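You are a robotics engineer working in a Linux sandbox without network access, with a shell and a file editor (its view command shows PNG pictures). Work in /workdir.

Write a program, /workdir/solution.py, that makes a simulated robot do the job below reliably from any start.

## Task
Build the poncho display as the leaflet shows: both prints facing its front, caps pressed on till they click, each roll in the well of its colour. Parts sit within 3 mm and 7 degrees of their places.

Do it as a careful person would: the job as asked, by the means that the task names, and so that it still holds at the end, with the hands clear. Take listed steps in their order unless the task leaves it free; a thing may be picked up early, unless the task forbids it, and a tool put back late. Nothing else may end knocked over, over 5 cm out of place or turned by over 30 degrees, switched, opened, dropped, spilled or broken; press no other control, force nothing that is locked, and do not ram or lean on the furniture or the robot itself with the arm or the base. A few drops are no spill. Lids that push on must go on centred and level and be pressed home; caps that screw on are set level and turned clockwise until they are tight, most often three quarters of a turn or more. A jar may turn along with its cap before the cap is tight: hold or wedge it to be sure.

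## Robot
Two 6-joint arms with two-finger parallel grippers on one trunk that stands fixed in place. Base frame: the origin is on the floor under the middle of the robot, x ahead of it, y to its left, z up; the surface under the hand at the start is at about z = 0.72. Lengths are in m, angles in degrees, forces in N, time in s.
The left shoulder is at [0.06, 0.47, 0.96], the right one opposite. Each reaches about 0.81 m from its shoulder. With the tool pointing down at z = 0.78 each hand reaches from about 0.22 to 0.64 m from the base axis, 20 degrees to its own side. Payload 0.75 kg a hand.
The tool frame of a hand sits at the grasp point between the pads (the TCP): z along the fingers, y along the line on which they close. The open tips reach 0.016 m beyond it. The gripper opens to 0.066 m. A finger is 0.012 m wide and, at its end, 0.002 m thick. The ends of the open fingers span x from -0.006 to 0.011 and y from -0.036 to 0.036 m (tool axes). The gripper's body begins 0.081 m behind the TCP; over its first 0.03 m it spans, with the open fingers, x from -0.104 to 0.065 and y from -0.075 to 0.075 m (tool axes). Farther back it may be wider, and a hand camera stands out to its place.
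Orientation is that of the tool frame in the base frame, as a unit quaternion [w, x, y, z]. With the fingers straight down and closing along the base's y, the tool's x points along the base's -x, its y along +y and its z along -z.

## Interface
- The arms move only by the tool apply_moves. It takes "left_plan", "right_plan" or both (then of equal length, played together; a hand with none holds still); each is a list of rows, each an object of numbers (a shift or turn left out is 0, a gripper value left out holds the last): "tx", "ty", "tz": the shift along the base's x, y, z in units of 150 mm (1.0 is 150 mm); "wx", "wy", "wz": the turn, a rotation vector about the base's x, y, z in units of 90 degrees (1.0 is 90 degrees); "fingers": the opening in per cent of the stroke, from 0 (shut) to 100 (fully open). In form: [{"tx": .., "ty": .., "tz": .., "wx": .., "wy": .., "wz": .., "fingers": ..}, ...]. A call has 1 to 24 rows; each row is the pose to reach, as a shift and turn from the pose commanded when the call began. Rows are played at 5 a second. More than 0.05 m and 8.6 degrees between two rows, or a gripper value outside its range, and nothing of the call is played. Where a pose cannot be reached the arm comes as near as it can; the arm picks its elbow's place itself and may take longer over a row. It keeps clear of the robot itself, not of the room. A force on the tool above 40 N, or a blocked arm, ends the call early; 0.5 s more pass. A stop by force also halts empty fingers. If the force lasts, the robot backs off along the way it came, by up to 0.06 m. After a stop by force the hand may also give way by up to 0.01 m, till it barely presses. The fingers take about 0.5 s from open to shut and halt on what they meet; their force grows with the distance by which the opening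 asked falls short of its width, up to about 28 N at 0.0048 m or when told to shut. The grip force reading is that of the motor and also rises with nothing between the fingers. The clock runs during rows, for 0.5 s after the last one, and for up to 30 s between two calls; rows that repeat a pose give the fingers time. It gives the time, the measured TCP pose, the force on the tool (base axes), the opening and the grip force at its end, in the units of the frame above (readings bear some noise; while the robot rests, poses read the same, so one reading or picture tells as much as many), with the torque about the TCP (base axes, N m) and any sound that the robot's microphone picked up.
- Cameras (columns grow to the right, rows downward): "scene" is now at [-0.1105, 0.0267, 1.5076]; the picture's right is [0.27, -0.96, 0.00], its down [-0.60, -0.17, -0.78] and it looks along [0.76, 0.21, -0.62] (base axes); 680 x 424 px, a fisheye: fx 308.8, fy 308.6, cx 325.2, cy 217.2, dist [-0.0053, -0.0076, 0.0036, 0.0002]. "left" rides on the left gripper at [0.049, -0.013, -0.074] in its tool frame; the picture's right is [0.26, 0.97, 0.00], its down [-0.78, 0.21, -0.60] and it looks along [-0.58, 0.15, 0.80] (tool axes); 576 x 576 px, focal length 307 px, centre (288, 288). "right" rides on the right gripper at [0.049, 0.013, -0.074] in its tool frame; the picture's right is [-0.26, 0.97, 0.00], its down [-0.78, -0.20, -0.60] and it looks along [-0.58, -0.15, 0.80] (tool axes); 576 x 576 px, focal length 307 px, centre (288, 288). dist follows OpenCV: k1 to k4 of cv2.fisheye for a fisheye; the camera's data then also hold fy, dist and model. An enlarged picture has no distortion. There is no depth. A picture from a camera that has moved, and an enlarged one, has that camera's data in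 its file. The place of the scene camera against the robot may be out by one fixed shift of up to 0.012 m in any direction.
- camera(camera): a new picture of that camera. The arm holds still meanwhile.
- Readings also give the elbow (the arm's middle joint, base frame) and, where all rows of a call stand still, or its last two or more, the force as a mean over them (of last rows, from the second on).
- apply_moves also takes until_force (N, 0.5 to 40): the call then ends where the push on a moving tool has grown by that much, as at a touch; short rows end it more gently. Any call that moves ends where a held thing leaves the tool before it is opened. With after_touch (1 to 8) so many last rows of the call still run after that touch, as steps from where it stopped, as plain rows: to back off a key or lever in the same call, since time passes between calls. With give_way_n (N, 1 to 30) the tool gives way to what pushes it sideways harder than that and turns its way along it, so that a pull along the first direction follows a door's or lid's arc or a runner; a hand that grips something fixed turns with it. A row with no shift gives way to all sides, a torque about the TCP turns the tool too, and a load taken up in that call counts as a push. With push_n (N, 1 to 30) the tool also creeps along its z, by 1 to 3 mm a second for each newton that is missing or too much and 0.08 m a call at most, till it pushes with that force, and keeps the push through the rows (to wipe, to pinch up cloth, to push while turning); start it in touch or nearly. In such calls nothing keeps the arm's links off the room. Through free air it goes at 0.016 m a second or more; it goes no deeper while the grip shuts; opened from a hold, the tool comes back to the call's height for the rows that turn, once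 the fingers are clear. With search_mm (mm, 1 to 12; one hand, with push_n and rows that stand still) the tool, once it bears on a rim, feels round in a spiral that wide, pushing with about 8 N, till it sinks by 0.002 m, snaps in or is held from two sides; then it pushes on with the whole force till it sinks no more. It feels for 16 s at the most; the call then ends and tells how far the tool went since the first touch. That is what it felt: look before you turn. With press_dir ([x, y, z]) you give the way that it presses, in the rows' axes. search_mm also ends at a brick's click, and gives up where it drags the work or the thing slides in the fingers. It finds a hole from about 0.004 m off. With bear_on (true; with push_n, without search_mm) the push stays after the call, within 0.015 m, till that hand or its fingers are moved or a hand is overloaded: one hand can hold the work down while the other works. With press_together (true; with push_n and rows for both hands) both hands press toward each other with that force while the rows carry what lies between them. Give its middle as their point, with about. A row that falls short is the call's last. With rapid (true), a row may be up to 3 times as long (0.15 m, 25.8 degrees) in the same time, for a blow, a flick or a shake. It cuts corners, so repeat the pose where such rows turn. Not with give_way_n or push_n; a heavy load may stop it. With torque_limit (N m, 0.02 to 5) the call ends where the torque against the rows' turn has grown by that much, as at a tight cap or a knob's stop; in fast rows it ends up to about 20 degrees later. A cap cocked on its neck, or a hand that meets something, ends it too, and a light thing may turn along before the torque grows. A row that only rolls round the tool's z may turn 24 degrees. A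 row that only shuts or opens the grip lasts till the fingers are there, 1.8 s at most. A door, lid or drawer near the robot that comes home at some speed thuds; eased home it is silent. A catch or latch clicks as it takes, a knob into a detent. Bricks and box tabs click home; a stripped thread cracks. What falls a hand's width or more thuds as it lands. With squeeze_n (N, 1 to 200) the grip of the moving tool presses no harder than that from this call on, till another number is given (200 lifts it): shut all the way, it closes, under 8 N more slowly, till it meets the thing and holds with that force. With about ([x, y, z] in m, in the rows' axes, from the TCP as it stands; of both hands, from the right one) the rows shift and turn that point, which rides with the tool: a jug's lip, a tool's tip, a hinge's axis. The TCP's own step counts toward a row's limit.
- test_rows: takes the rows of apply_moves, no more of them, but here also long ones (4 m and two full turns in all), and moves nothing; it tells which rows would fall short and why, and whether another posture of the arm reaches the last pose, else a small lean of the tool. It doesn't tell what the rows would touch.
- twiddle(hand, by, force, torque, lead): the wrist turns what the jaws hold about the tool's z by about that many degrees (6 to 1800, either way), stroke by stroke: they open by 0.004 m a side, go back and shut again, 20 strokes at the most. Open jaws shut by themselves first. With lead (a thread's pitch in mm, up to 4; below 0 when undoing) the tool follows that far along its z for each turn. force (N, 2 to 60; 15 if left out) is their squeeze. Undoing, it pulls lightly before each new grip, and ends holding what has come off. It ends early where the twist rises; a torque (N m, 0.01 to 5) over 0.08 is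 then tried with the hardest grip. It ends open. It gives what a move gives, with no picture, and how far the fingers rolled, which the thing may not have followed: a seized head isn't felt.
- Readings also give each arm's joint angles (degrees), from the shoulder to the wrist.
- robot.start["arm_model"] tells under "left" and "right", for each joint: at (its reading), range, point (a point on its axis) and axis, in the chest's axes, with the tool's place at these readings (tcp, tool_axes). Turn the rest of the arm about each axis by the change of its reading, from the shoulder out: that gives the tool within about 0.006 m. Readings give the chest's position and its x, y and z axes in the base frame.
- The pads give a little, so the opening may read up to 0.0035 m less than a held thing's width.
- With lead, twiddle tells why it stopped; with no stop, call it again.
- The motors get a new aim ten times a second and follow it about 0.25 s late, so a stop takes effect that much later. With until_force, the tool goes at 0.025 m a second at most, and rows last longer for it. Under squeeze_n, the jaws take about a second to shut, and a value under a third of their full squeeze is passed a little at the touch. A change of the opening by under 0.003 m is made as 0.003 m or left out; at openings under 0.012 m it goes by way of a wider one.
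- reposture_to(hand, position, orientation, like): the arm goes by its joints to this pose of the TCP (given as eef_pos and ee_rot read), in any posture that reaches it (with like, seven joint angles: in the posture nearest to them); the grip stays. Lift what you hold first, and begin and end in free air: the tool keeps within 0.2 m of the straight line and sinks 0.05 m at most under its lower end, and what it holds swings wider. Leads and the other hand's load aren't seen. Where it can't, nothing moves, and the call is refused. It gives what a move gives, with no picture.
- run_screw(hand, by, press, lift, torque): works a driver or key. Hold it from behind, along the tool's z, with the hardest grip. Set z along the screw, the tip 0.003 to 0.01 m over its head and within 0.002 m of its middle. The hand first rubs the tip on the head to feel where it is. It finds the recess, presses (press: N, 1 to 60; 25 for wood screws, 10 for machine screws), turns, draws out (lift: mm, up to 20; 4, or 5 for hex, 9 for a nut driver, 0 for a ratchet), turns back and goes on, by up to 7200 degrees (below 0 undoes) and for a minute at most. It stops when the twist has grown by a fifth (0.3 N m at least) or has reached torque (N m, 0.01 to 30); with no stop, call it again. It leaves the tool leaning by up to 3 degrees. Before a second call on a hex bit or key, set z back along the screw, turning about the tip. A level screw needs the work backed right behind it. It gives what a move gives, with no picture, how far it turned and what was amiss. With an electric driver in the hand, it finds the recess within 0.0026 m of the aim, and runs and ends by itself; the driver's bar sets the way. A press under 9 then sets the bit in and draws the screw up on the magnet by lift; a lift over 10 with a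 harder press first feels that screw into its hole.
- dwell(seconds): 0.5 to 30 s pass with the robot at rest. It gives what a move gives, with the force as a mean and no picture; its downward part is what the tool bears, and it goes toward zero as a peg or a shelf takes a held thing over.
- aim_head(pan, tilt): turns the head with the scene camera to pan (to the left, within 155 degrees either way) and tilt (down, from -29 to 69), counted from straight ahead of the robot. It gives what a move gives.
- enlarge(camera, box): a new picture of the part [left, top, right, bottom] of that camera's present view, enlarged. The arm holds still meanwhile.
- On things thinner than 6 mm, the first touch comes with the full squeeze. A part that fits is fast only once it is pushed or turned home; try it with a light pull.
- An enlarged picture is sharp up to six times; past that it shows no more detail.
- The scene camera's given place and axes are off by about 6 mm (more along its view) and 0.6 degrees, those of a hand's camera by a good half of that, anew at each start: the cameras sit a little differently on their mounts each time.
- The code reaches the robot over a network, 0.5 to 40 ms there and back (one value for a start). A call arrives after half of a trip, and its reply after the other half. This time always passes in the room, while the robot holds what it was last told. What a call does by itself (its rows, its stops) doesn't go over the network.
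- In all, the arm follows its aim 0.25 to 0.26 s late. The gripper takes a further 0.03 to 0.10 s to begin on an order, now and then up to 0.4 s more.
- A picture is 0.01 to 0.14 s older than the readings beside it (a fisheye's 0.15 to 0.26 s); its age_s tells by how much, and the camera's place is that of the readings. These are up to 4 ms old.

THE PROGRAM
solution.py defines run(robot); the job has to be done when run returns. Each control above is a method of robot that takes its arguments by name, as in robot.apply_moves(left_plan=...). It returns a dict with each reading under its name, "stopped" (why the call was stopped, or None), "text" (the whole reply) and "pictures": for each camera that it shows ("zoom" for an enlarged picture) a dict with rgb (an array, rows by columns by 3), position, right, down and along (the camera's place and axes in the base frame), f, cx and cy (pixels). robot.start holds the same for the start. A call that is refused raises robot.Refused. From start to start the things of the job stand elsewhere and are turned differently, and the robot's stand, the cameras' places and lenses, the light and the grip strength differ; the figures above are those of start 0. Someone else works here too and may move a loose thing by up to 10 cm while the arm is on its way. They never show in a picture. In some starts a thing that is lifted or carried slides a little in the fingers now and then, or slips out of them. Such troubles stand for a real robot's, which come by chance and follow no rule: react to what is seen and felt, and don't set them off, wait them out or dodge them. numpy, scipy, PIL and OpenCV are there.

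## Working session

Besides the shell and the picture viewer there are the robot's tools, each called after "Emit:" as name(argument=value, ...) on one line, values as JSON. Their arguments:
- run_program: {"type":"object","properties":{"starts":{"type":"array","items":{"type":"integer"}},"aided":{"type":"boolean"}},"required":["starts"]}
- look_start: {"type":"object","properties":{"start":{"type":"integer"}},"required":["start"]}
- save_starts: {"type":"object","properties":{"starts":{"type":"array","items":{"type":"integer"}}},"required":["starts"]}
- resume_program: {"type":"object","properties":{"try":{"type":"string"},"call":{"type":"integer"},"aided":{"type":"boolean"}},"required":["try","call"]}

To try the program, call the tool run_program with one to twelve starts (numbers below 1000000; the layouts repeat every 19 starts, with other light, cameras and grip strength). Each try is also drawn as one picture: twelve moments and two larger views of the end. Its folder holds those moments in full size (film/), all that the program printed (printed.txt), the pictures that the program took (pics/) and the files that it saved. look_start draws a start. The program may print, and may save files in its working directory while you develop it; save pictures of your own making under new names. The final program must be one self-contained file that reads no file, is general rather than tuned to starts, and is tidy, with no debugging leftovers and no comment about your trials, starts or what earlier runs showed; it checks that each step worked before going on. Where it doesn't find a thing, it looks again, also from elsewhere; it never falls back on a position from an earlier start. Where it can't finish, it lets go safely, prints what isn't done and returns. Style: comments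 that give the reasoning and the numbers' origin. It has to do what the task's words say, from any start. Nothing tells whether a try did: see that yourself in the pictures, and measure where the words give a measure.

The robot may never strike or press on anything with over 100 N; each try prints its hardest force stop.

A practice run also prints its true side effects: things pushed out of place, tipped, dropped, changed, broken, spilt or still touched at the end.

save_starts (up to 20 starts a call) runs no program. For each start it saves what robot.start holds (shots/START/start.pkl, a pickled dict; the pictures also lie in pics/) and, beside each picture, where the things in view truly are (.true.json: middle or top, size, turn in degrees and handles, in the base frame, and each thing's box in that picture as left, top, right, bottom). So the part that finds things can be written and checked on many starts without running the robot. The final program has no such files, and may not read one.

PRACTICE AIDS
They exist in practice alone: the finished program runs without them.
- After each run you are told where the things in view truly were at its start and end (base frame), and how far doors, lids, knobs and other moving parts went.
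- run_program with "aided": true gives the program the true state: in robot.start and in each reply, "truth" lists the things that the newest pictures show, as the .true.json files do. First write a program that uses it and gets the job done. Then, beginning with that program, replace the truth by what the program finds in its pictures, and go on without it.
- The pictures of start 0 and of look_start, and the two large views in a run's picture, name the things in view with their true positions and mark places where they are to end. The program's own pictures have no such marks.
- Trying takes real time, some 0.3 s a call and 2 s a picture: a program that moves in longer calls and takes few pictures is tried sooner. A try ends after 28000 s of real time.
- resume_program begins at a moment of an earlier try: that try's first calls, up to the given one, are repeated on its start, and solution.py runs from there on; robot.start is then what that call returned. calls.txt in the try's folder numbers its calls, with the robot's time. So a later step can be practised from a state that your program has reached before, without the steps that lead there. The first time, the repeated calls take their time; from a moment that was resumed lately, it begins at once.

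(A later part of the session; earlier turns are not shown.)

```bash
cd /workdir && cat src/e_arm* src/f_scene*
```

```text
# ---------------------------------------------------------------------------- moving an arm

# What the joint offsets do not explain of a tool's pose; it changes with the posture.
WANDER = spread(0.5, 0.1)
# Of each joint's drive in N m/rad, from how far it gives under a known load.
STIFFNESS = np.array([43, 200, 170, 10, 42, 10])
# A joint comes to rest short of its command: it sags under the arm's weight, and its friction
# grows with that load. The figures are a fit to the lag of the joints at rest, in degrees.
WEIGHTS = (0.83, 1.53, 0.49)        # for each metre of lever of the elbow, the wrist and the tool
SAG = np.array([0, 1, 0.72, 4.5, 2.3, 14])
FRICTION = np.array([0.14, 0.15, 0.08, 0.14, 0.19, 0.13])
LOAD_FRICTION = np.array([0, 0.57, 0.57, 0, 0, 0])
# Drawn in and high up, where an arm hides nothing of the board from the head.
PARKED = np.radians([15, -30, 112, 0, 90, 0])


def camera_pose(picture):
    u, _, v = np.linalg.svd(np.column_stack([picture['right'], picture['down'], picture['along']]))
    return pose(u @ v, picture['position'])


def lead(hand, joints, sense, push):
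    """How far a command has to lead joints that turn in some sense, to exert a wrench as well."""
    frames, rates = links(hand, joints), jacobian(hand, joints)
    masses = frames[2], frames[4], frames[5] @ shift(-0.021)
    load = sum(wrench(frame[:3, 3], (0, 0, -weight)) @ rates * (np.arange(6) < bearers)
               for frame, weight, bearers in zip(masses, WEIGHTS, (2, 3, 6)))
    return np.radians(sense * (FRICTION + LOAD_FRICTION * np.abs(load)) - SAG * load) + push @ rates / STIFFNESS


def duration(hand, path):
    """Rows that each leg of a joint path takes at full speed, well within a row's limits."""
    tools = tool_at(hand, path)
    distance, angle = apart(tools[:-1], tools[1:])
    return np.max([distance / 0.04, angle / (7 * DEG), np.abs(np.diff(path, axis=0)).max(1) / (9 * DEG)], 0)


def resampled(hand, path, steps):
    """A joint path cut up anew; steps(total) gives the cuts, counted in rows at full speed."""
    fine = np.vstack([np.linspace(a, b, 12, endpoint=False) for a, b in itertools.pairwise(path)] + [path[-1]])
    clock = np.r_[0, np.cumsum(duration(hand, fine) + 1e-9)]
    cuts = steps(clock[-1])
    return np.column_stack([np.interp(cuts, clock, joint) for joint in fine.T])


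def eased(total, speed):
    """Cuts that start gently and end slowly, so that the joints stop where their leads say."""
    cuts, step = [0.0], 0.15
    while cuts[-1] < total:
        step = min(speed, 2 * step, 0.45 * (total - cuts[-1]) + 0.02)
        cuts.append(min(total, cuts[-1] + step))
    return np.array(cuts[1:])


class Arm:
    def __init__(self, robot, belief, hand, team):
        self.robot, self.hand, self.team = robot, hand, team
        self.joints = Joints(belief, hand)
        self.tool = Frame(belief, np.eye(4), WANDER, self.joints)
        self.command, self.sense, self.width, self.heard = None, np.zeros(6), STROKE, ''
        self.note(robot.start)
        # The task puts a hand camera's error at a good half of 6 mm and 0.6 degrees.
        self.lens = robot.start['pictures'][hand]
        self.eye = Frame(belief, inverse(self.joints.world()) @ camera_pose(self.lens), spread(3, 0.35), self.tool)

    def note(self, reply):
        """Takes the readings; the tool's pose has finer digits than the joints and sharpens them."""
        joints = np.radians(np.delete(reply[self.hand + '_joint angles'], 2))
        w, x, y, z = reply[self.hand + '_ee_rot']
        read = pose(Rotation.from_quat([x, y, z, w]).as_matrix(), reply[self.hand + '_eef_pos'])
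        tool = tool_at(self.hand, joints)
        scale = 1 / np.r_[[0.08 * MM] * 3, [0.04 * DEG] * 3]
        rates = scale[:, None] * (adjoint(inverse(tool)) @ jacobian(self.hand, joints))
        joints += np.linalg.solve(rates.T @ rates + np.eye(6) / (0.03 * DEG) ** 2,
                                  rates.T @ (scale * untwist(inverse(tool) @ read)))
        kept = np.exp(-np.abs(joints - self.joints.reading).max() / (25 * DEG))
        self.tool.local = twist(kept * untwist(self.tool.local))
        self.tool.belief.loosen(self.tool, (1 - kept ** 2) * WANDER, kept)
        self.joints.reading, self.width = joints, reply[self.hand + '_grip_width']
        self.heard += ' '.join(row for row in reply['text'].splitlines() if row.startswith('heard'))

    def solids(self, wider=0.0):
        frames = links(self.hand, self.joints.true())
        return ([solid.at(self.tool.world()) for solid in fingers(self.width + wider) + HOUSING]
                + [UPPER_SOLID.at(frames[1]), FORE_SOLID.at(frames[3])])

    def joints_for(self, tools):
        return joints_for(self.hand, tools @ inverse(self.tool.local))[0]

    def reset(self, joints):
        """Goes to a posture by the robot's own means, which makes the commanded pose known."""
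        command = tool_at(self.hand, joints + lead(self.hand, joints, 0, np.zeros(6)))
        x, y, z, w = Rotation.from_matrix(command[:3, :3]).as_quat()
        self.command = tool_at(self.hand, self.joints.reading)
        self.note(self.robot.reposture_to(
            hand=self.hand, position=command[:3, 3].tolist(), orientation=[w, x, y, z],
            like=np.insert(np.degrees(joints), 2, 0).tolist()))
        self.command, self.sense = command, np.zeros(6)

    def halt(self, reply, reason):
        """A stop drops the commands of both arms, and rows count from those: so both get new ones."""
        for arm in self.team:
            arm.note(reply)
            with suppress(self.robot.Refused):
                arm.reset(arm.joints.reading)
        raise Trouble(reason)

    def play(self, commands, opening=None):
        """Sends commanded tool poses as rows, with more between them where they lie far apart."""
        poses = [self.command]
        for command in commands:
            distance, angle = apart(poses[-1], command)
            count = int(max(distance / 0.049, angle / (8.4 * DEG))) + 1
            poses += list(between(poses[-1], command, np.arange(1, count + 1) / count))
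        for chunk in np.array_split(np.array(poses[1:]), (len(poses) + 22) // 24):
            shifts = (chunk[:, :3, 3] - self.command[:3, 3]) / 0.15
            turns = untwist(chunk @ inverse(self.command))[:, 3:] / (90 * DEG)
            rows = [dict(zip(('tx', 'ty', 'tz', 'wx', 'wy', 'wz'), row)) for row in np.c_[shifts, turns].tolist()]
            if opening is not None:
                rows[0]['fingers'] = float(np.clip(100 * opening / STROKE, 0, 100))
            reply = self.robot.apply_moves(**{self.hand + '_plan': rows})
            if reply['stopped']:
                self.halt(reply, reply['stopped'])
            self.note(reply)
            self.command = chunk[-1]
        return reply

    def grip(self, opening):
        self.play([self.command] * 2, opening)

    def run(self, rows, opening=None, forces=None):
        """Goes through true joint positions, one a row, the tool exerting a force in each."""
        commands, anchor = [], self.joints.true()
        for row, force in zip(rows, np.zeros((len(rows), 3)) if forces is None else forces):
            moved = np.abs(row - anchor) > 0.04 * DEG
            self.sense, anchor = np.where(moved, np.sign(row - anchor), self.sense), np.where(moved, row, anchor)
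            push = wrench(tool_at(self.hand, row)[:3, 3], force)
            commands.append(row - self.joints.offset + lead(self.hand, row, self.sense, push))
        return self.play(tool_at(self.hand, np.array(commands + commands[-1:])), opening)

    def follow(self, path, speed=1.0, opening=None, free=True):
        """Runs smoothly along a joint path. In free air it ends within a few millimetres."""
        rows = resampled(self.hand, np.vstack([self.joints.true(), path]), lambda total: eased(total, speed))
        reply = self.run(rows, opening)
        distance, angle = apart(tool_at(self.hand, rows[-1]), self.joints.world())
        if free and (distance > 0.011 or angle > 3 * DEG):
            self.halt(reply, f'the {self.hand} hand stopped {distance / MM:.0f} mm short')

    def path_through(self, tools):
        """The joints for tool poses that lie close together and near the present one."""
        path = self.joints_for(np.array([self.tool.world(), *tools]))
        if (np.abs(np.diff(path, axis=0)) > 35 * DEG).any() or (path < LOWEST).any() or (path > HIGHEST).any():
            raise Trouble(f'the {self.hand} wrist cannot follow a straight move')
        return path[1:]

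    def glide(self, tools, speed=0.5, free=True):
        """Moves the tool along straight lines through some poses."""
        poses = [self.tool.world()]
        for tool in tools:
            distance, angle = apart(poses[-1], tool)
            count = int(max(distance / 0.015, angle / (5 * DEG))) + 1
            poses += list(between(poses[-1], tool, np.arange(1, count + 1) / count))
        self.follow(self.path_through(poses[1:]), speed, free=free)

    def haul(self, tool, force):
        """Steps toward a pose with a level force; gives the lag, and the force for the next step."""
        goal = self.joints_for(tool)
        self.run([goal], forces=[force])
        lag = (tool - self.tool.world())[:2, 3]
        rates = (adjoint(shift(*-tool[:3, 3])) @ jacobian(self.hand, goal))[:2]
        force = force + np.r_[0.6 * np.linalg.solve(rates / STIFFNESS @ rates.T, lag), 0]
        # Some 5 N a hand move the plinth; much more would only mean that it has met something.
        return np.linalg.norm(lag), force * min(1, 12 / np.linalg.norm(force))


# --------------------------------------------------------------------------------- looking

# In the base's axes. A part that stands on the board may be anywhere on it, but is level and
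# at its height; one that has fallen may lie on the table, or with an end on something.
STANDING = spread((50, 50, 0.3), (0.3, 0.3, 20))
FALLEN = spread((50, 50, 8), (8, 8, 20))
# How far from the truth a search leaves a part; it tells nothing about height and tilt.
ROUGHLY = spread((3, 3, 1000), (90, 90, 4))
TABLE = lattice((0.24, 0.70), both(0.52), (TABLE_TOP, 0.82))
AS_IT_IS = np.eye(4)


def in_axes_of(frame, doubt):
    """A covariance given in the base's axes, in a frame's own."""
    turned = adjoint(pose(frame[:3, :3].T, np.zeros(3)))
    return turned @ doubt @ turned.T


def ways_to_stand(shape):
    """The poses in which a shape stands on the board over the base's origin, finely enough to find it."""
    angles = {BOARD: np.arange(70, 111, 1.5), PLINTH: np.arange(0, 360, 3), SIGN: np.arange(0, 180, 2),
              STRIP: np.arange(0, 180, 3), POST: np.arange(0, 360, 15)}.get(shape, np.zeros(1))
    return shift(z=BOARD_TOP + PLINTH_HIGH * (shape is PLINTH)) @ turn_z(angles)


def on_floor(shape, turns):
    """The poses with those turns in which a shape touches the level of the origin, centred over it."""
    corners = carry(turns, np.vstack([solid.corners for solid in shape.solids]))
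    return shift(*-corners[..., :2].mean(1).T, -corners[..., 2].min(1)) @ turns


def ways_to_lie(shape):
    """Likewise for a shape that has fallen over; a cap lies on its wall or on its cone."""
    angles, tips = {POST: (np.arange(0, 180, 4), [turn_y(90)]), ROLL: (np.arange(0, 180, 6), [turn_y(90)]),
                    CAP: (np.arange(0, 360, 15), turn_y([90, 123]))}.get(shape, (np.arange(0, 180, 2), [turn_x(90)]))
    return shift(z=BOARD_TOP) @ on_floor(shape, (turn_z(angles)[:, None] @ tips).reshape(-1, 4, 4))


def settled(frame, rests):
    """A pose brought to the height and tilt of the way to rest that is most like it."""
    rest = rests[np.argmax(rests[:, 2, :3] @ frame[2, :3])]
    return shift(*frame[:2, 3]) @ turn_z(yaw_of(frame @ inverse(rest))) @ shift(*-rest[:2, 3]) @ rest


def tells(found, part):
    """Whether a view shows enough of a part to say if it is there."""
    return found.count >= min(0.15 * len(part.shape.creases) + 12, 40)


class Scene:
    """The robot and the parts as far as they are known, and the ways to look at them."""

    def __init__(self, robot):
        self.robot, self.belief, self.arms = robot, Belief(), []
        self.arms += [Arm(robot, self.belief, hand, self.arms) for hand in SIDE]
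        self.board, self.plinth, self.sign, self.strip = (Part(self.belief, *spec) for spec in (
            ('board', BOARD, 'grey'), ('plinth', PLINTH, 'teal'), ('sign', SIGN, 'cream'), ('strip', STRIP, 'ochre')))
        self.posts = [Part(self.belief, 'post', POST, 'wood') for _ in range(2)]
        self.caps = [Part(self.belief, 'cap', CAP, 'ochre') for _ in range(2)]
        self.rolls = [Part(self.belief, colour + ' roll', ROLL, colour) for colour in ROLL_COLOURS]
        self.parts = [self.plinth, self.sign, *self.rolls, self.strip, *self.posts, *self.caps]
        self.stands, self.lens, self.eye = [], None, None

    def aim_head(self, pan):
        """The head stays where this puts it, so that its camera's error is one fixed pose."""
        self.robot.aim_head(pan=pan, tilt=50)
        self.lens = self.robot.camera(camera='scene')['pictures']['scene']
        # 6 mm and 0.6 degrees at each start, and a fixed shift of up to 12 mm.
        self.eye = Frame(self.belief, camera_pose(self.lens), spread(8, 0.6))

    def view(self, points, arm=None):
        """A picture from the head, or from a hand, enlarged to take in these points."""
        eye, lens = (arm.eye, arm.lens) if arm else (self.eye, self.lens)
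        seen = carry(inverse(eye.world()), points)
        if arm:
            pixels = seen[:, :2] / np.maximum(seen[:, 2:], 0.005)
        else:
            radius = np.hypot(seen[:, 0], seen[:, 1])
            angle = np.arctan2(radius, seen[:, 2])
            pixels = seen[:, :2] * (angle * np.polyval(np.r_[lens['dist'][::-1], 1], angle ** 2) / radius)[:, None]
        size = np.array(lens['rgb'].shape[1::-1])
        pixels = np.clip(pixels * lens['f'] + (lens['cx'], lens['cy']), 0, size)
        # Enlarging shows more only up to six times.
        side = np.clip(np.ptp(pixels, axis=0).max() * 1.1 + 8, size[0] / (3.5 if arm else 6), size[1])
        corner = np.clip((pixels.min(0) + pixels.max(0) - side) / 2, 0, size - side).astype(int)
        reply = self.robot.enlarge(camera=arm.hand if arm else 'scene',
                                   box=[*corner.tolist(), *(corner + int(side)).tolist()])
        return View(reply['pictures']['zoom'], eye)

    def overview(self, points, arm=None):
        """A view with its colours set against the board, or against where a board can be."""
        view = self.view(points, arm)
        frame = self.board.world() if self.board.known else shift(0.44, 0, BOARD_TOP) @ turn_z(90)
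        points = carry(frame, lattice(np.linspace(-0.38, 0.38, 77), np.linspace(-0.14, 0.14, 29), [0]))
        view.balance(view.pixels(carry(inverse(view.eye.world()), points)))
        return view

    def fixtures(self):
        return [solid.at(self.board.world()) for solid in self.stands]

    def over(self, part, beyond):
        """A test for points that lie over the board or the plinth, or not far beyond."""
        frame, sizes = inverse(part.world()), part.shape.solids[0].corners.max(0)[:2]
        return lambda points: (np.abs(carry(frame, points)[:, :2]) < sizes + beyond).all(1)

    def covers(self, view, part):
        """All that may hide a part in a view, in the camera's frame, each with a safe margin."""
        covers = [(solid, 0.5 * MM) for other in self.parts if other.known and other is not part
                  for solid in other.solids()]
        # A stand that is not known yet may hide the foot of the part in it.
        own = [solid.at(part.world()) for solid in part.shape.stand if not self.stands]
        covers += [(solid, 1 * MM) for solid in self.fixtures() + own] + [(TRUNK[0], 5 * MM)]
        for arm in self.arms:
            # To a hand's own camera the margin of its fingers must not hide what lies between them.
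            solids = arm.solids(wider=0.009)[:2] if view.eye is arm.eye else arm.solids()
            covers += [(solid, 2.5 * MM) for solid in solids]
        camera = inverse(view.eye.world())
        return [(solid.at(camera), margin) for solid, margin in covers]

    def unhidden(self, view, part, points):
        """The pixels of those points of a part that a view shows."""
        points = carry(inverse(view.eye.world()) @ part.world(), points)
        shown = view.shows(points)
        for solid, margin in self.covers(view, part):
            shown &= ~solid.hides(np.zeros(3), points, margin)
        return view.pixels(points[shown])

    def in_sight(self, view, part):
        """How many edge samples of a part a view should show."""
        relative = inverse(view.eye.world()) @ part.world()
        return len(visible_edges(view, part.shape, relative, self.covers(view, part)))

    def fit(self, view, part, doubt=None):
        if doubt is None:
            doubt = self.belief.doubt(part, view.eye) + spread(0.2, 0.1)
        return match(view, part.shape, inverse(view.eye.world()) @ part.world(), doubt, self.covers(view, part))

    def observe(self, view, part):
        """Learns from a view that shows a part. Gives the evidence for it, or against it below 0."""
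        found = self.fit(view, part)
        if not tells(found, part):
            return 0.0
        if found.share > part.shape.sure:
            self.belief.fuse(part, view.eye, found)
        return found.count * (found.share - part.shape.sure)

    def confirm(self, views, part, guesses, hasty=True):
        """Tries guesses, each a change of a part's pose with its doubt, and keeps the best.

        If hasty, the first that no view speaks against will do. Gives the evidence for the best."""
        # The view that shows more of the part goes first, as it is less easily misled.
        views = sorted(views, key=lambda view: -self.in_sight(view, part))
        before, tried = self.belief.saved(), []
        for change, doubt in guesses:
            part.move(change)
            part.unsettle(doubt)
            evidence = [self.observe(view, part) for view in views]
            if hasty and min(evidence) >= 0 and (max(evidence) > 0 or not tried):
                return sum(evidence)
            # A later guess has to be clearly better than the first.
            tried.append((sum(evidence) - 6 * bool(tried), sum(evidence), self.belief.saved()))
            self.belief.restore(before)
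        _, evidence, after = max(tried, key=lambda entry: entry[0])
        if evidence > 0:
            self.belief.restore(after)
        return evidence or tried[0][1]

    def pick_twin(self, views, part):
        """Settles which way a post's groove faces, and which end of a lying part is its foot."""
        twins = part.twins()
        if len(twins) > 1:
            self.confirm(views, part, [(twin, spread(1, 0.7)) for twin in twins], hasty=False)

    def free_of_others(self, view, part):
        """The pixels that no other known part accounts for."""
        mask, camera = np.ones(view.rgb.shape[:2], np.uint8), inverse(view.eye.world())
        for other in self.parts:
            if other.known and other not in (part, self.plinth) and other.parent is not part:
                points = carry(camera, other.corners())
                if (points[:, 2] > 0.02).all():
                    cv2.fillConvexPoly(mask, cv2.convexHull(view.pixels(points).round().astype(np.int32)), 0)
        return mask

    def colour_share(self, view, part, points, colour):
        values = view.read(view.likeness(colour), self.unhidden(view, part, points))
        return values.mean() if len(values) else 0.0

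    def turn_to_print(self, view, part):
        """By how many degrees a plate's pose has to be turned to have its print toward -y, or None."""
        long, high = np.ptp(part.shape.solids[0].corners, axis=0)[[0, 2]]
        face = np.sign((inverse(part.world()) @ view.eye.world())[1, 3])
        points = lattice(np.linspace(-0.42, 0.42, 80) * long, [0.0025 * face], np.linspace(0.48, 0.85, 16) * high)
        values = view.read(view.smooth, self.unhidden(view, part, points)) / view.grey
        if len(values) < 200:
            return None
        # Letters are dark on a lighter ground; the strip's ground is ochre. Both backs are plain and pale.
        dark, light = np.percentile(values.sum(1), (5, 70))
        printed = dark < 0.7 * light or np.median(values.min(1) / values.max(1)) < 0.5
        return 180 * (printed == (face > 0))

    def well_colours(self):
        """The rolls in the order of the coloured rings around the wells."""
        view = self.overview(self.plinth.corners())
        rings = [circle(x, y, 0, 0.0224)[:, :3] for x, y, _ in WELLS]
        shares = np.array([[self.colour_share(view, self.plinth, ring, roll.colour) for roll in self.rolls]
                           for ring in rings])
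        wells, order = linear_sum_assignment(-shares)
        if np.sort(shares[wells, order])[1] < 0.15:
            raise Trouble('the colours of the wells cannot be told')
        return [self.rolls[k] for k in order]

    def try_pose(self, view, part, frame, doubt):
        """How well a part fits a view near a pose that a search gave."""
        part.put(frame, in_axes_of(frame, doubt))
        doubts = self.belief.doubt(part, view.eye), in_axes_of(frame, ROUGHLY)
        return self.fit(view, part, np.linalg.inv(sum(np.linalg.inv(each + spread(0.01, 0.01)) for each in doubts)))

    def find(self, part, wide, rests, doubt, allowed, arm=None):
        """Searches a wide view for a part, and checks each candidate in a close one."""
        shape, middle = part.shape, part.shape.coloured.mean(0, keepdims=True)
        likeness = wide.likeness(part.colour) * self.free_of_others(wide, part)
        for rough in distinct(candidates(wide, shape, likeness, rests, allowed), middle, 0.02, 3):
            corners = carry(rough, np.vstack([solid.corners for solid in shape.solids]))
            view = self.view((corners[:, None] + lattice(*[both(0.012)] * 3)).reshape(-1, 3), arm)
            view.grey = wide.grey
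            frames = candidates(view, shape, view.likeness(part.colour) * self.free_of_others(view, part), rests,
                                lambda points: np.linalg.norm(points - carry(rough, middle), axis=1) < 0.03)
            # Only the fine fit tells which way a post's groove or the plinth's slot faces.
            frames = distinct(frames, shape.coloured, 0.004, 4 if shape in (POST, PLINTH, BOARD, CAP) else 2)
            tried = [self.try_pose(view, part, frame, doubt) for frame in frames]
            found = max(tried, key=lambda each: each.share * each.count ** 0.2, default=None)
            if found and tells(found, part) and found.share > shape.sure + 0.1:
                part.put(view.eye.world() @ found.relative, doubt)
                turned = self.turn_to_print(view, part) if shape in PLATES else 0
                if turned is not None and self.colour_share(view, part, shape.coloured, part.colour) > 0.4:
                    found = self.try_pose(view, part, settled(part.world(), rests) @ turn_z(turned), doubt)
                    if found.share > shape.sure:
                        self.belief.fuse(part, view.eye, found)
                        self.pick_twin([view], part)
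                        return True
        part.known = False
        return False

    def find_anyhow(self, part, wide, arm=None):
        """Searches a view for a part that stands or lies on the board, the table or the plinth."""
        standing, on_plinth = ways_to_stand(part.shape), shift(z=PLINTH_HIGH - 0.008)
        if self.find(part, wide, standing, STANDING, self.over(self.board, 0.01), arm):
            return True
        lying = ways_to_lie(part.shape)
        ways = [(lying, self.over(self.board, 0.2)), (on_plinth @ lying, self.over(self.plinth, 0.03)),
                (on_plinth @ standing, self.over(self.plinth, 0)), (standing, self.over(self.board, 0.2))]
        return part.shape not in (BOARD, PLINTH) and any(
            self.find(part, wide, rests, FALLEN, allowed, arm) for rests, allowed in ways)
```

```bash
cd /workdir && cat src/g_plan*
```

```text
# -------------------------------------------------------------------------------- planning

BACK = 0.05     # from this far back along the fingers a part is looked at and approached
FAR = 0.03      # gaps beyond this do not matter
FINGER_SKIN = FINGER.skin(0.012)
HOUSING_SKIN = np.vstack([solid.skin(step) for solid, step in zip(HOUSING, (0.016, 0.016, 0.018, 0.035))])
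FOREARM_AXIS = lattice([0], [0], np.linspace(0.05, 0.3, 7))


def gaps(frames, points, obstacles):
    """The least gap between points that ride on each of some frames and (solid, bonus) obstacles."""
    result = np.full(len(frames), FAR)
    hull = lattice(*np.c_[points.min(0), points.max(0)])
    boxes = carry(frames, hull)
    low, high = boxes.min(1) - FAR, boxes.max(1) + FAR
    points = np.c_[points, np.ones(len(points))].T.astype(np.float32)
    for solid, bonus in obstacles:
        near = np.flatnonzero((result > -0.004) & (low < solid.corners.max(0)).all(1)
                              & (high > solid.corners.min(0)).all(1))
        for some in np.array_split(near, len(near) // 300 + 1):
            planes = np.swapaxes(solid.planes @ frames[some], 0, 1).astype(np.float32)
            gap = (planes.reshape(-1, 4) @ points).reshape(len(planes), len(some), points.shape[1]).max(0).min(1)
            result[some] = np.minimum(result[some], gap + bonus)
    return result


def hand_gaps(tools, opening, obstacles):
    finger = FINGER_SKIN + (0, opening / 2, 0)
    return np.minimum(gaps(tools, np.vstack([finger, finger * (1, -1, 1)]), obstacles),
                      gaps(tools, HOUSING_SKIN, obstacles))


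def arm_gaps(hand, joints, opening, obstacles, load=None):
    frames = links(hand, joints)
    forearm = gaps(frames[3], FOREARM_AXIS, [(solid, bonus - 0.04) for solid, bonus in obstacles])
    result = np.minimum(hand_gaps(frames[5], opening, obstacles), forearm)
    return result if load is None else np.minimum(result, gaps(frames[5], load, obstacles))


def beyond(value, limit, scale):
    return np.maximum((value - limit) / scale, 0) ** 2


def strain(joints, span):
    """How ill a posture serves: stretched, near a joint's stop, or with a straight wrist."""
    slack = np.minimum(joints - LOWEST, HIGHEST - joints)
    bend, slack = joints[..., 4], np.minimum(np.delete(slack, 4, -1).min(-1), HIGHEST[4] - joints[..., 4])
    cost = beyond(span, 0.54, 0.03) + beyond(-bend, -35 * DEG, 12 * DEG) + beyond(-slack, -22 * DEG, 12 * DEG)
    return np.where((span < 0.594) & (bend > 14 * DEG) & (slack > 6 * DEG), cost, np.inf)


def tightness(gap):
    return np.where(gap > 0.003, beyond(-gap, -0.014, 0.005), np.inf)


def post_grips():
    # Low grips give the foot less lever against the fingers. On a post that lies flat the
    # fingertips stay clear of the board only if they stop 11 mm short.
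    return [(shift(z=height) @ attitude(heading, lean, rolled) @ shift(z=-short),
             8 * (height - 0.05) + 0.2 * rolled + 200 * short)
            for height in (0.05, 0.07, 0.09, 0.11, 0.13, 0.145) for heading in (0, 90, 180, 270)
            for lean, short in ((25, 0), (37, 0), (49, 0), (60, 0), (72, 0), (49, 0.0145), (60, 0.0125), (74, 0.011))
            for rolled in (False, True)]


def roll_grips():
    # The highest grip is partly on the rounded top. A roll that lies flat needs the short ones.
    return [(shift(z=height) @ attitude(0, lean, rolled) @ shift(z=-short), cost + 0.2 * rolled + 200 * short)
            for height, cost in ((0.062, 0), (0.075, 0.15), (0.087, 1)) for rolled in (False, True)
            for lean, short in [(each, 0) for each in (0, 15, 28, 40, 52, 64, 76)] + [(52, 0.005), (70, 0.004)]]


def cap_grips():
    # The last 16 mm of the pads lie on the cap's short wall, the fingertips 2.5 mm over its foot.
    return [(shift(z=0.0025 + 0.008 * np.cos(lean * DEG) + 0.0085 * np.sin(lean * DEG))
             @ attitude(0, lean, rolled) @ shift(-0.0025, 0, 0.008 - TIP), (lean / 25) ** 2 + 0.2 * rolled)
            for lean in (0, 10, 20, 30, 40, 50) for rolled in (False, True)]


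def plate_grips(height, places):
    # Off its middle a plate's weight twists it in the fingers.
    return [(shift(x, 0, height) @ attitude(heading, lean), (x / 0.06) ** 2 + (lean / 70) ** 2)
            for x in places for heading in (0, 180) for lean in np.arange(-66, 67, 11)]


def usable(shape, grips):
    """The grips (tool poses in the part's frame) that keep the gripper's body off the part."""
    tools, costs = (np.array(column) for column in zip(*grips))
    clear = gaps(tools, HOUSING_SKIN, [(solid, 0) for solid in shape.solids]) > 0.008
    return tools[clear], costs[clear]


GRIPS = {shape: usable(shape, grips) for shape, grips in (
    (POST, post_grips()), (ROLL, roll_grips()), (CAP, cap_grips()),
    (SIGN, plate_grips(0.120, np.linspace(-0.09, 0.09, 9))), (STRIP, plate_grips(0.033, np.linspace(-0.08, 0.08, 7))))}
SKINS = {shape: np.vstack([solid.skin(0.012) for solid in shape.solids]) for shape in GRIPS}
PLINTH_SKIN = PLINTH.solids[0].skin(0.015)
# Here both shoulders are 0.6 m away, which leaves a hand free to lean any way it has to.
HANDY = np.array([0.43, 0.0])
ALL_ROUND = turn_z(np.arange(0, 360, 15))


@dataclass
class Berth:
    """Where a part is taken from or left: poses of which any will do, each with a cost."""
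    seats: np.ndarray
    clear: float                    # the height of the part's origin at which it is free
    costs: np.ndarray = 0.0
    kind: str = 'home'              # or 'rest', to let go of it, or 'shift', to slide the grip

    def __post_init__(self):
        self.costs = self.costs + np.zeros(len(self.seats))

    def lifted(self):
        return shift(z=np.maximum(self.clear - self.seats[:, 2, 3], 0)) @ self.seats


@dataclass
class Leg:
    """One carry: which arm takes a part by which grip, and where to."""
    cost: float
    arm: Arm = None
    grip: np.ndarray = None
    berth: Berth = None
    last_arm: Arm = None            # the one that brings it to its goal in the end
    next_grip: np.ndarray = None


class Planner:
    def __init__(self, scene):
        self.scene = scene

    def things(self, but=None):
        """All that stands up from the table, as (solid, bonus) pairs; a bonus is added to the gap."""
        scene, board = self.scene, self.scene.board.world()
        middle = shift(*board[:3, 3]) @ turn_z(wrapped(yaw_of(board) - 90, 180))
        # The leaflet leans backward on the table behind the board.
        leaflet = Solid.around([(x, y, z) for x, z in ((0.215, 0), (0.26, 0.27), (0.5, 0.27), (0.5, 0))
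                                for y in both(0.3)]).at(middle)
        return [(solid, 0.003 * (part is scene.plinth)) for part in scene.parts if part.known and part is not but
                for solid in part.solids()] + [(solid, 0) for solid in TRUNK + scene.fixtures() + [leaflet]]

    def obstacles(self, arm=None, but=None):
        """Also the floors, and what is in one arm's way of the other."""
        floors = [block(both(1), both(1), (0.5, TABLE_TOP)), self.scene.board.solids()[0]]
        # Heights are known so well that a floor may be passed closely: its gap counts 9 mm more,
        # but never more than fourfold, which keeps a real gap.
        result = [(floor, 0.009) for floor in floors] + [(Solid(f.corners, 4 * f.planes), 0) for f in floors]
        others = [solid for other in self.scene.arms if arm and other is not arm for solid in other.solids()]
        return result + self.things(but) + [(solid, 0) for solid in others]

    def costs(self, arm, part, berth, grips):
        """For each seat and grip, the cost of standing there, backing off and lifting the part."""
        seated = berth.seats[:, None] @ grips
        stages = np.stack([seated, seated @ shift(z=-BACK), berth.lifted()[:, None] @ grips])
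        joints, span = joints_for(arm.hand, stages)
        cost = strain(joints, span).max(0)
        cost[(np.abs(joints[1:] - joints[0]) > 50 * DEG).any((0, -1))] = np.inf
        obstacles, gap = self.obstacles(but=part), np.full(cost.shape, FAR)
        for stage in joints:
            open_ = np.isfinite(cost) & (gap > 0.003)
            if open_.any():
                gap[open_] = np.minimum(gap[open_], arm_gaps(arm.hand, stage[open_], part.shape.opening, obstacles))
        return cost + tightness(gap) + berth.costs[:, None]

    def spots(self, part, turns):
        """Free places on the board for a part that has one of these turns, the handiest for both arms first."""
        board, seats = self.scene.board.world(), on_floor(part.shape, turns)
        places = carry(board, lattice(np.arange(-0.39, 0.391, 0.015), np.arange(-0.15, 0.151, 0.015), [0]))
        places = shift(*places[np.argsort(np.hypot(places[:, 0] - 0.06, np.abs(places[:, 1]) + 0.47))].T)
        things, skin, taken, found = self.things(but=part), SKINS[part.shape], [], []
        for place in places[gaps(places @ seats[0], skin, things) > 0.018]:
            if len(found) < 5 and all(apart(place, other)[0] > 0.05 for other in taken):
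                free = (place @ seats)[gaps(place @ seats, skin, things) > 0.017]
                taken.append(place)
                found.append(Berth(free, free[0, 2, 3] + 0.025, kind='rest'))
        return found

    def rests(self, part):
        """Where a part can wait for another grip. A well keeps a post from falling over."""
        if part.shape is POST:
            top = self.scene.plinth.world()
            return [Berth(top @ shift(*well) @ ALL_ROUND, top[2, 3] + 0.015, kind='rest') for well in WELLS[1:5]]
        return self.spots(part, ALL_ROUND)

    def shifts(self, part):
        """Where a plate can stand on its edge, loose between the jaws, while the hand moves along it."""
        board = self.scene.board.world()
        places = shift(*carry(board, lattice(np.arange(-0.36, 0.361, 0.06), np.arange(-0.15, 0.151, 0.05), [0])).T)
        seats = (places[:, None] @ turn_z(np.arange(0, 360, 30))).reshape(-1, 4, 4)
        feet = carry(inverse(board) @ seats, part.shape.solids[0].corners)
        seats = seats[(np.abs(feet[..., :2]) < (0.41, 0.16)).all((1, 2))]
        seats = seats[gaps(seats, SKINS[part.shape], self.things(but=part)) > 0.015]
        return Berth(seats[::len(seats) // 60 + 1], BOARD_TOP + 0.03, kind='shift')

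    def origin(self, part):
        """The berth that a part lies in now; it is lifted until it is clear of all around it."""
        frame, lifts = part.world(), np.arange(0.03, 0.2, 0.005)
        clear = gaps(shift(z=lifts) @ frame, SKINS[part.shape], self.obstacles(but=part)) > 0.011
        return Berth(frame @ (ALL_ROUND if part.shape.outline else np.eye(4)[None]),
                     frame[2, 3] + lifts[clear.argmax()])

    def plinth_place(self):
        """The free place, square with the board, in which both arms reach the plinth best."""
        scene, now = self.scene, self.scene.plinth.world()
        board = scene.board.world()
        upright = shift(z=now[2, 3] - board[2, 3]) @ turn_z(180 * round((yaw_of(now) - yaw_of(board)) / 180))
        places = board @ shift(*lattice(np.arange(-0.15, 0.151, 0.005), np.arange(-0.095, 0.096, 0.005), [0]).T) @ upright
        loose = [solid for part in scene.parts[1:] if part.known and part.parent is None for solid in part.solids()]
        obstacles = [(solid, 0) for solid in loose + scene.fixtures()]
        free = gaps(places, PLINTH_SKIN, obstacles) > 0.013
        if scene.strip.parent is None:
            # The gripper's body, 75 mm to each side, has to get at the strip once the sign is up.
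            signs = places @ shift(y=SOCKETS[0][1])
            free &= np.abs((inverse(signs) @ scene.strip.world())[:, 1, 3]) > 0.088
        margin = min(gaps(now[None], PLINTH_SKIN, obstacles)[0], 0.006) - 0.002
        for place in sorted(places[free], key=lambda place: np.linalg.norm((place[:2, 3] - HANDY) * (1, 0.7))):
            if gaps(between(now, place, np.linspace(0, 1, 12)), PLINTH_SKIN, obstacles).min() > margin:
                return place
        return now

    def hook(self, arm, start, end):
        """The tool with shut fingers in a well, turned so that it can follow the well; or None."""
        leans = np.array(list(itertools.product(range(0, 360, 15), (10, 22, 34, 44), (0, 1))))
        # The pads' middle crosses the rim in the well's middle, with the tips 13 mm below it.
        hooks = attitude(*leans.T) @ shift(-0.0025, 0, 0.013 / np.cos(leans[:, 1] * DEG) - TIP)
        joints, span = joints_for(arm.hand, np.array([shift(*start) @ hooks, shift(*end) @ hooks,
                                                      shift(*start) @ hooks @ shift(z=-BACK)]))
        costs = (leans[:, 1] / 30) ** 2 + 0.2 * leans[:, 2] + strain(joints, span).max(0) + tightness(
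            arm_gaps(arm.hand, joints[0], 0, self.obstacles(but=self.scene.plinth)))
        return hooks[costs.argmin()] if np.isfinite(costs.min()) else None

    def hooks(self, goal):
        """For each hand its end well and its hook; where one cannot reach, a middle well for the other."""
        (left, right), now = self.scene.arms, self.scene.plinth.world()
        wells = sorted((shift(x, y) for x, y, _ in WELLS), key=lambda well: -(now @ well)[1, 3])
        for choice in ({left: 0, right: 5}, {right: 2}, {left: 3}, {right: 3}, {left: 2}):
            hooks = {arm: (wells[k], self.hook(arm, (now @ wells[k])[:3, 3], (goal @ wells[k])[:3, 3]))
                     for arm, k in choice.items()}
            if all(hook is not None for _, hook in hooks.values()):
                return hooks
        raise Trouble('no hand reaches the plinth')

    def leg(self, part, goal, holder=None):
        """The first carry of the best way to bring a part to its goal."""
        scene, (grips, liking) = self.scene, GRIPS[part.shape]
        origin, takes, leaves, best = self.origin(part), [], [], Leg(np.inf)
        for arm in scene.arms:
            if holder is None:
                table = self.costs(arm, part, origin, grips) + liking
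                takes.append((arm, grips, table.min(0), inverse(part.world()) @ origin.seats[table.argmin(0)] @ grips))
            elif holder is arm:
                takes.append((arm, inverse(part.local)[None], np.zeros(1), inverse(part.local)[None]))
            cost = self.costs(arm, part, goal, grips).min(0) + liking
            leaves.append((arm, grips[np.isfinite(cost)], cost[np.isfinite(cost)]))
        takes = [(arm, *[column[np.isfinite(columns[1])] for column in columns])
                 for arm, *columns in takes if np.isfinite(columns[1]).any()]
        for arm, firsts, cost, actual in takes:
            cost = cost + self.costs(arm, part, goal, firsts).min(0)
            if cost.min() < best.cost:
                best = Leg(cost.min(), arm, actual[cost.argmin()], goal, arm)
        # A second grip takes time and is a risk of its own: it has to save this much strain.
        extra = 4.0
        if best.cost < extra + min(cost.min(initial=np.inf) for _, _, cost in leaves):
            return best
        for berth in [self.shifts(part)] if part.shape in (SIGN, STRIP) else self.rests(part):
            onward = [(other, seconds, self.costs(other, part, berth, seconds) + cost)
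                      for other, seconds, cost in leaves if len(seconds) and len(berth.seats)]
            for arm, firsts, cost, actual in takes if onward else []:
                there = self.costs(arm, part, berth, firsts) + cost
                for other, seconds, table in onward:
                    if berth.kind == 'shift':
                        total = there[:, :, None] + table[:, None] + self.slide_costs(arm, other, berth, firsts, seconds)
                        seat, first, second = np.unravel_index(total.argmin(), total.shape)
                        total = total[seat, first, second]
                    else:
                        total = there.min(1) + (table.min() if part.shape.outline else table.min(1))
                        seat = total.argmin()
                        total, first, second = total[seat], there[seat].argmin(), table[seat].argmin()
                    if total + extra < best.cost:
                        seats = berth.seats if part.shape.outline else berth.seats[[seat]]
                        best = Leg(total + extra, arm, actual[first], Berth(seats, berth.clear, kind=berth.kind),
                                   other, seconds[second])
        return best

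    @staticmethod
    def slide_costs(arm, other, berth, firsts, seconds):
        """A grip slides along a plate only if it stays the same hand's and the wrist need not flip."""
        before, after = (joints_for(arm.hand, berth.seats[:, None] @ grips)[0] for grips in (firsts, seconds))
        same_side = (arm is other) & (firsts[:, None, 1, 1] * seconds[:, 1, 1] > 0)
        travel = np.abs(before[:, :, None] - after[:, None]).max(-1)
        return np.where(same_side & (travel < 120 * DEG), travel, np.inf)

    def route(self, arm, goal, opening, part=None):
        """A joint path to a goal, by way of raised and drawn-in poses where things are in the way."""
        hand, ends = arm.hand, np.array([arm.joints.true(), goal])
        load = None if part is None else carry(part.local, SKINS[part.shape])
        obstacles, nodes = self.obstacles(arm, part), [*ends, PARKED]
        for tool in tool_at(hand, ends):
            inward = unit((shoulder(hand) - tool[:3, 3]) * (1, 1, 0))
            moves = [rise * np.array([0, 0, 1]) + pull * inward for rise in (0.04, 0.1, 0.17, 0.25) for pull in (0, 0.07, 0.16)]
            joints, span = joints_for(hand, shift(*np.transpose(moves)) @ tool)
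            nodes += list(joints[np.isfinite(strain(joints, span))])
        for end in ends:
            nodes += [np.r_[end[0], np.radians([lift, 105]), wrist]
                      for lift in (-30, -10) for wrist in (end[3:], ends.mean(0)[3:], (0, 95 * DEG, end[5]))]
        nodes = np.array(nodes)
        room = arm_gaps(hand, nodes, opening, obstacles, load)
        # The arm strays up to a centimetre from its path; its ends may lie closer than that.
        for margin in (0.022, 0.014, 0.008):
            keep = (room >= margin) | (np.arange(len(nodes)) < 2)
            points, checked = nodes[keep], set()
            lengths = np.abs((points[:, None] - points) * (2, 2, 1.5, 1, 1, 0.8)).max(-1) + 0.15
            while True:
                distances, previous = dijkstra(lengths, indices=1, return_predecessors=True)
                if np.isinf(distances[0]):
                    break
                chain = [0]
                while chain[-1] != 1:
                    chain.append(previous[chain[-1]])
                unchecked = [pair for pair in itertools.pairwise(chain) if pair not in checked]
                if not unchecked:
                    return points[chain[1:]]
                a, b = unchecked[0]
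                samples = resampled(hand, points[[a, b]], lambda total: np.linspace(0, total, int(3 * total) + 3))
                tools = tool_at(hand, samples)[:, :3, 3]
                need = np.min([np.full(len(samples), margin)] + [
                    gap - 0.002 + 0.15 * np.linalg.norm(tools - tool[:3, 3], axis=1)
                    for gap, tool in zip(room[:2], tool_at(hand, ends))], 0)
                if (arm_gaps(hand, samples, opening, obstacles, load) >= need).all():
                    checked.add((a, b))
                else:
                    lengths[a, b] = lengths[b, a] = 0
        raise Trouble(f'the {hand} arm has no free way')
```

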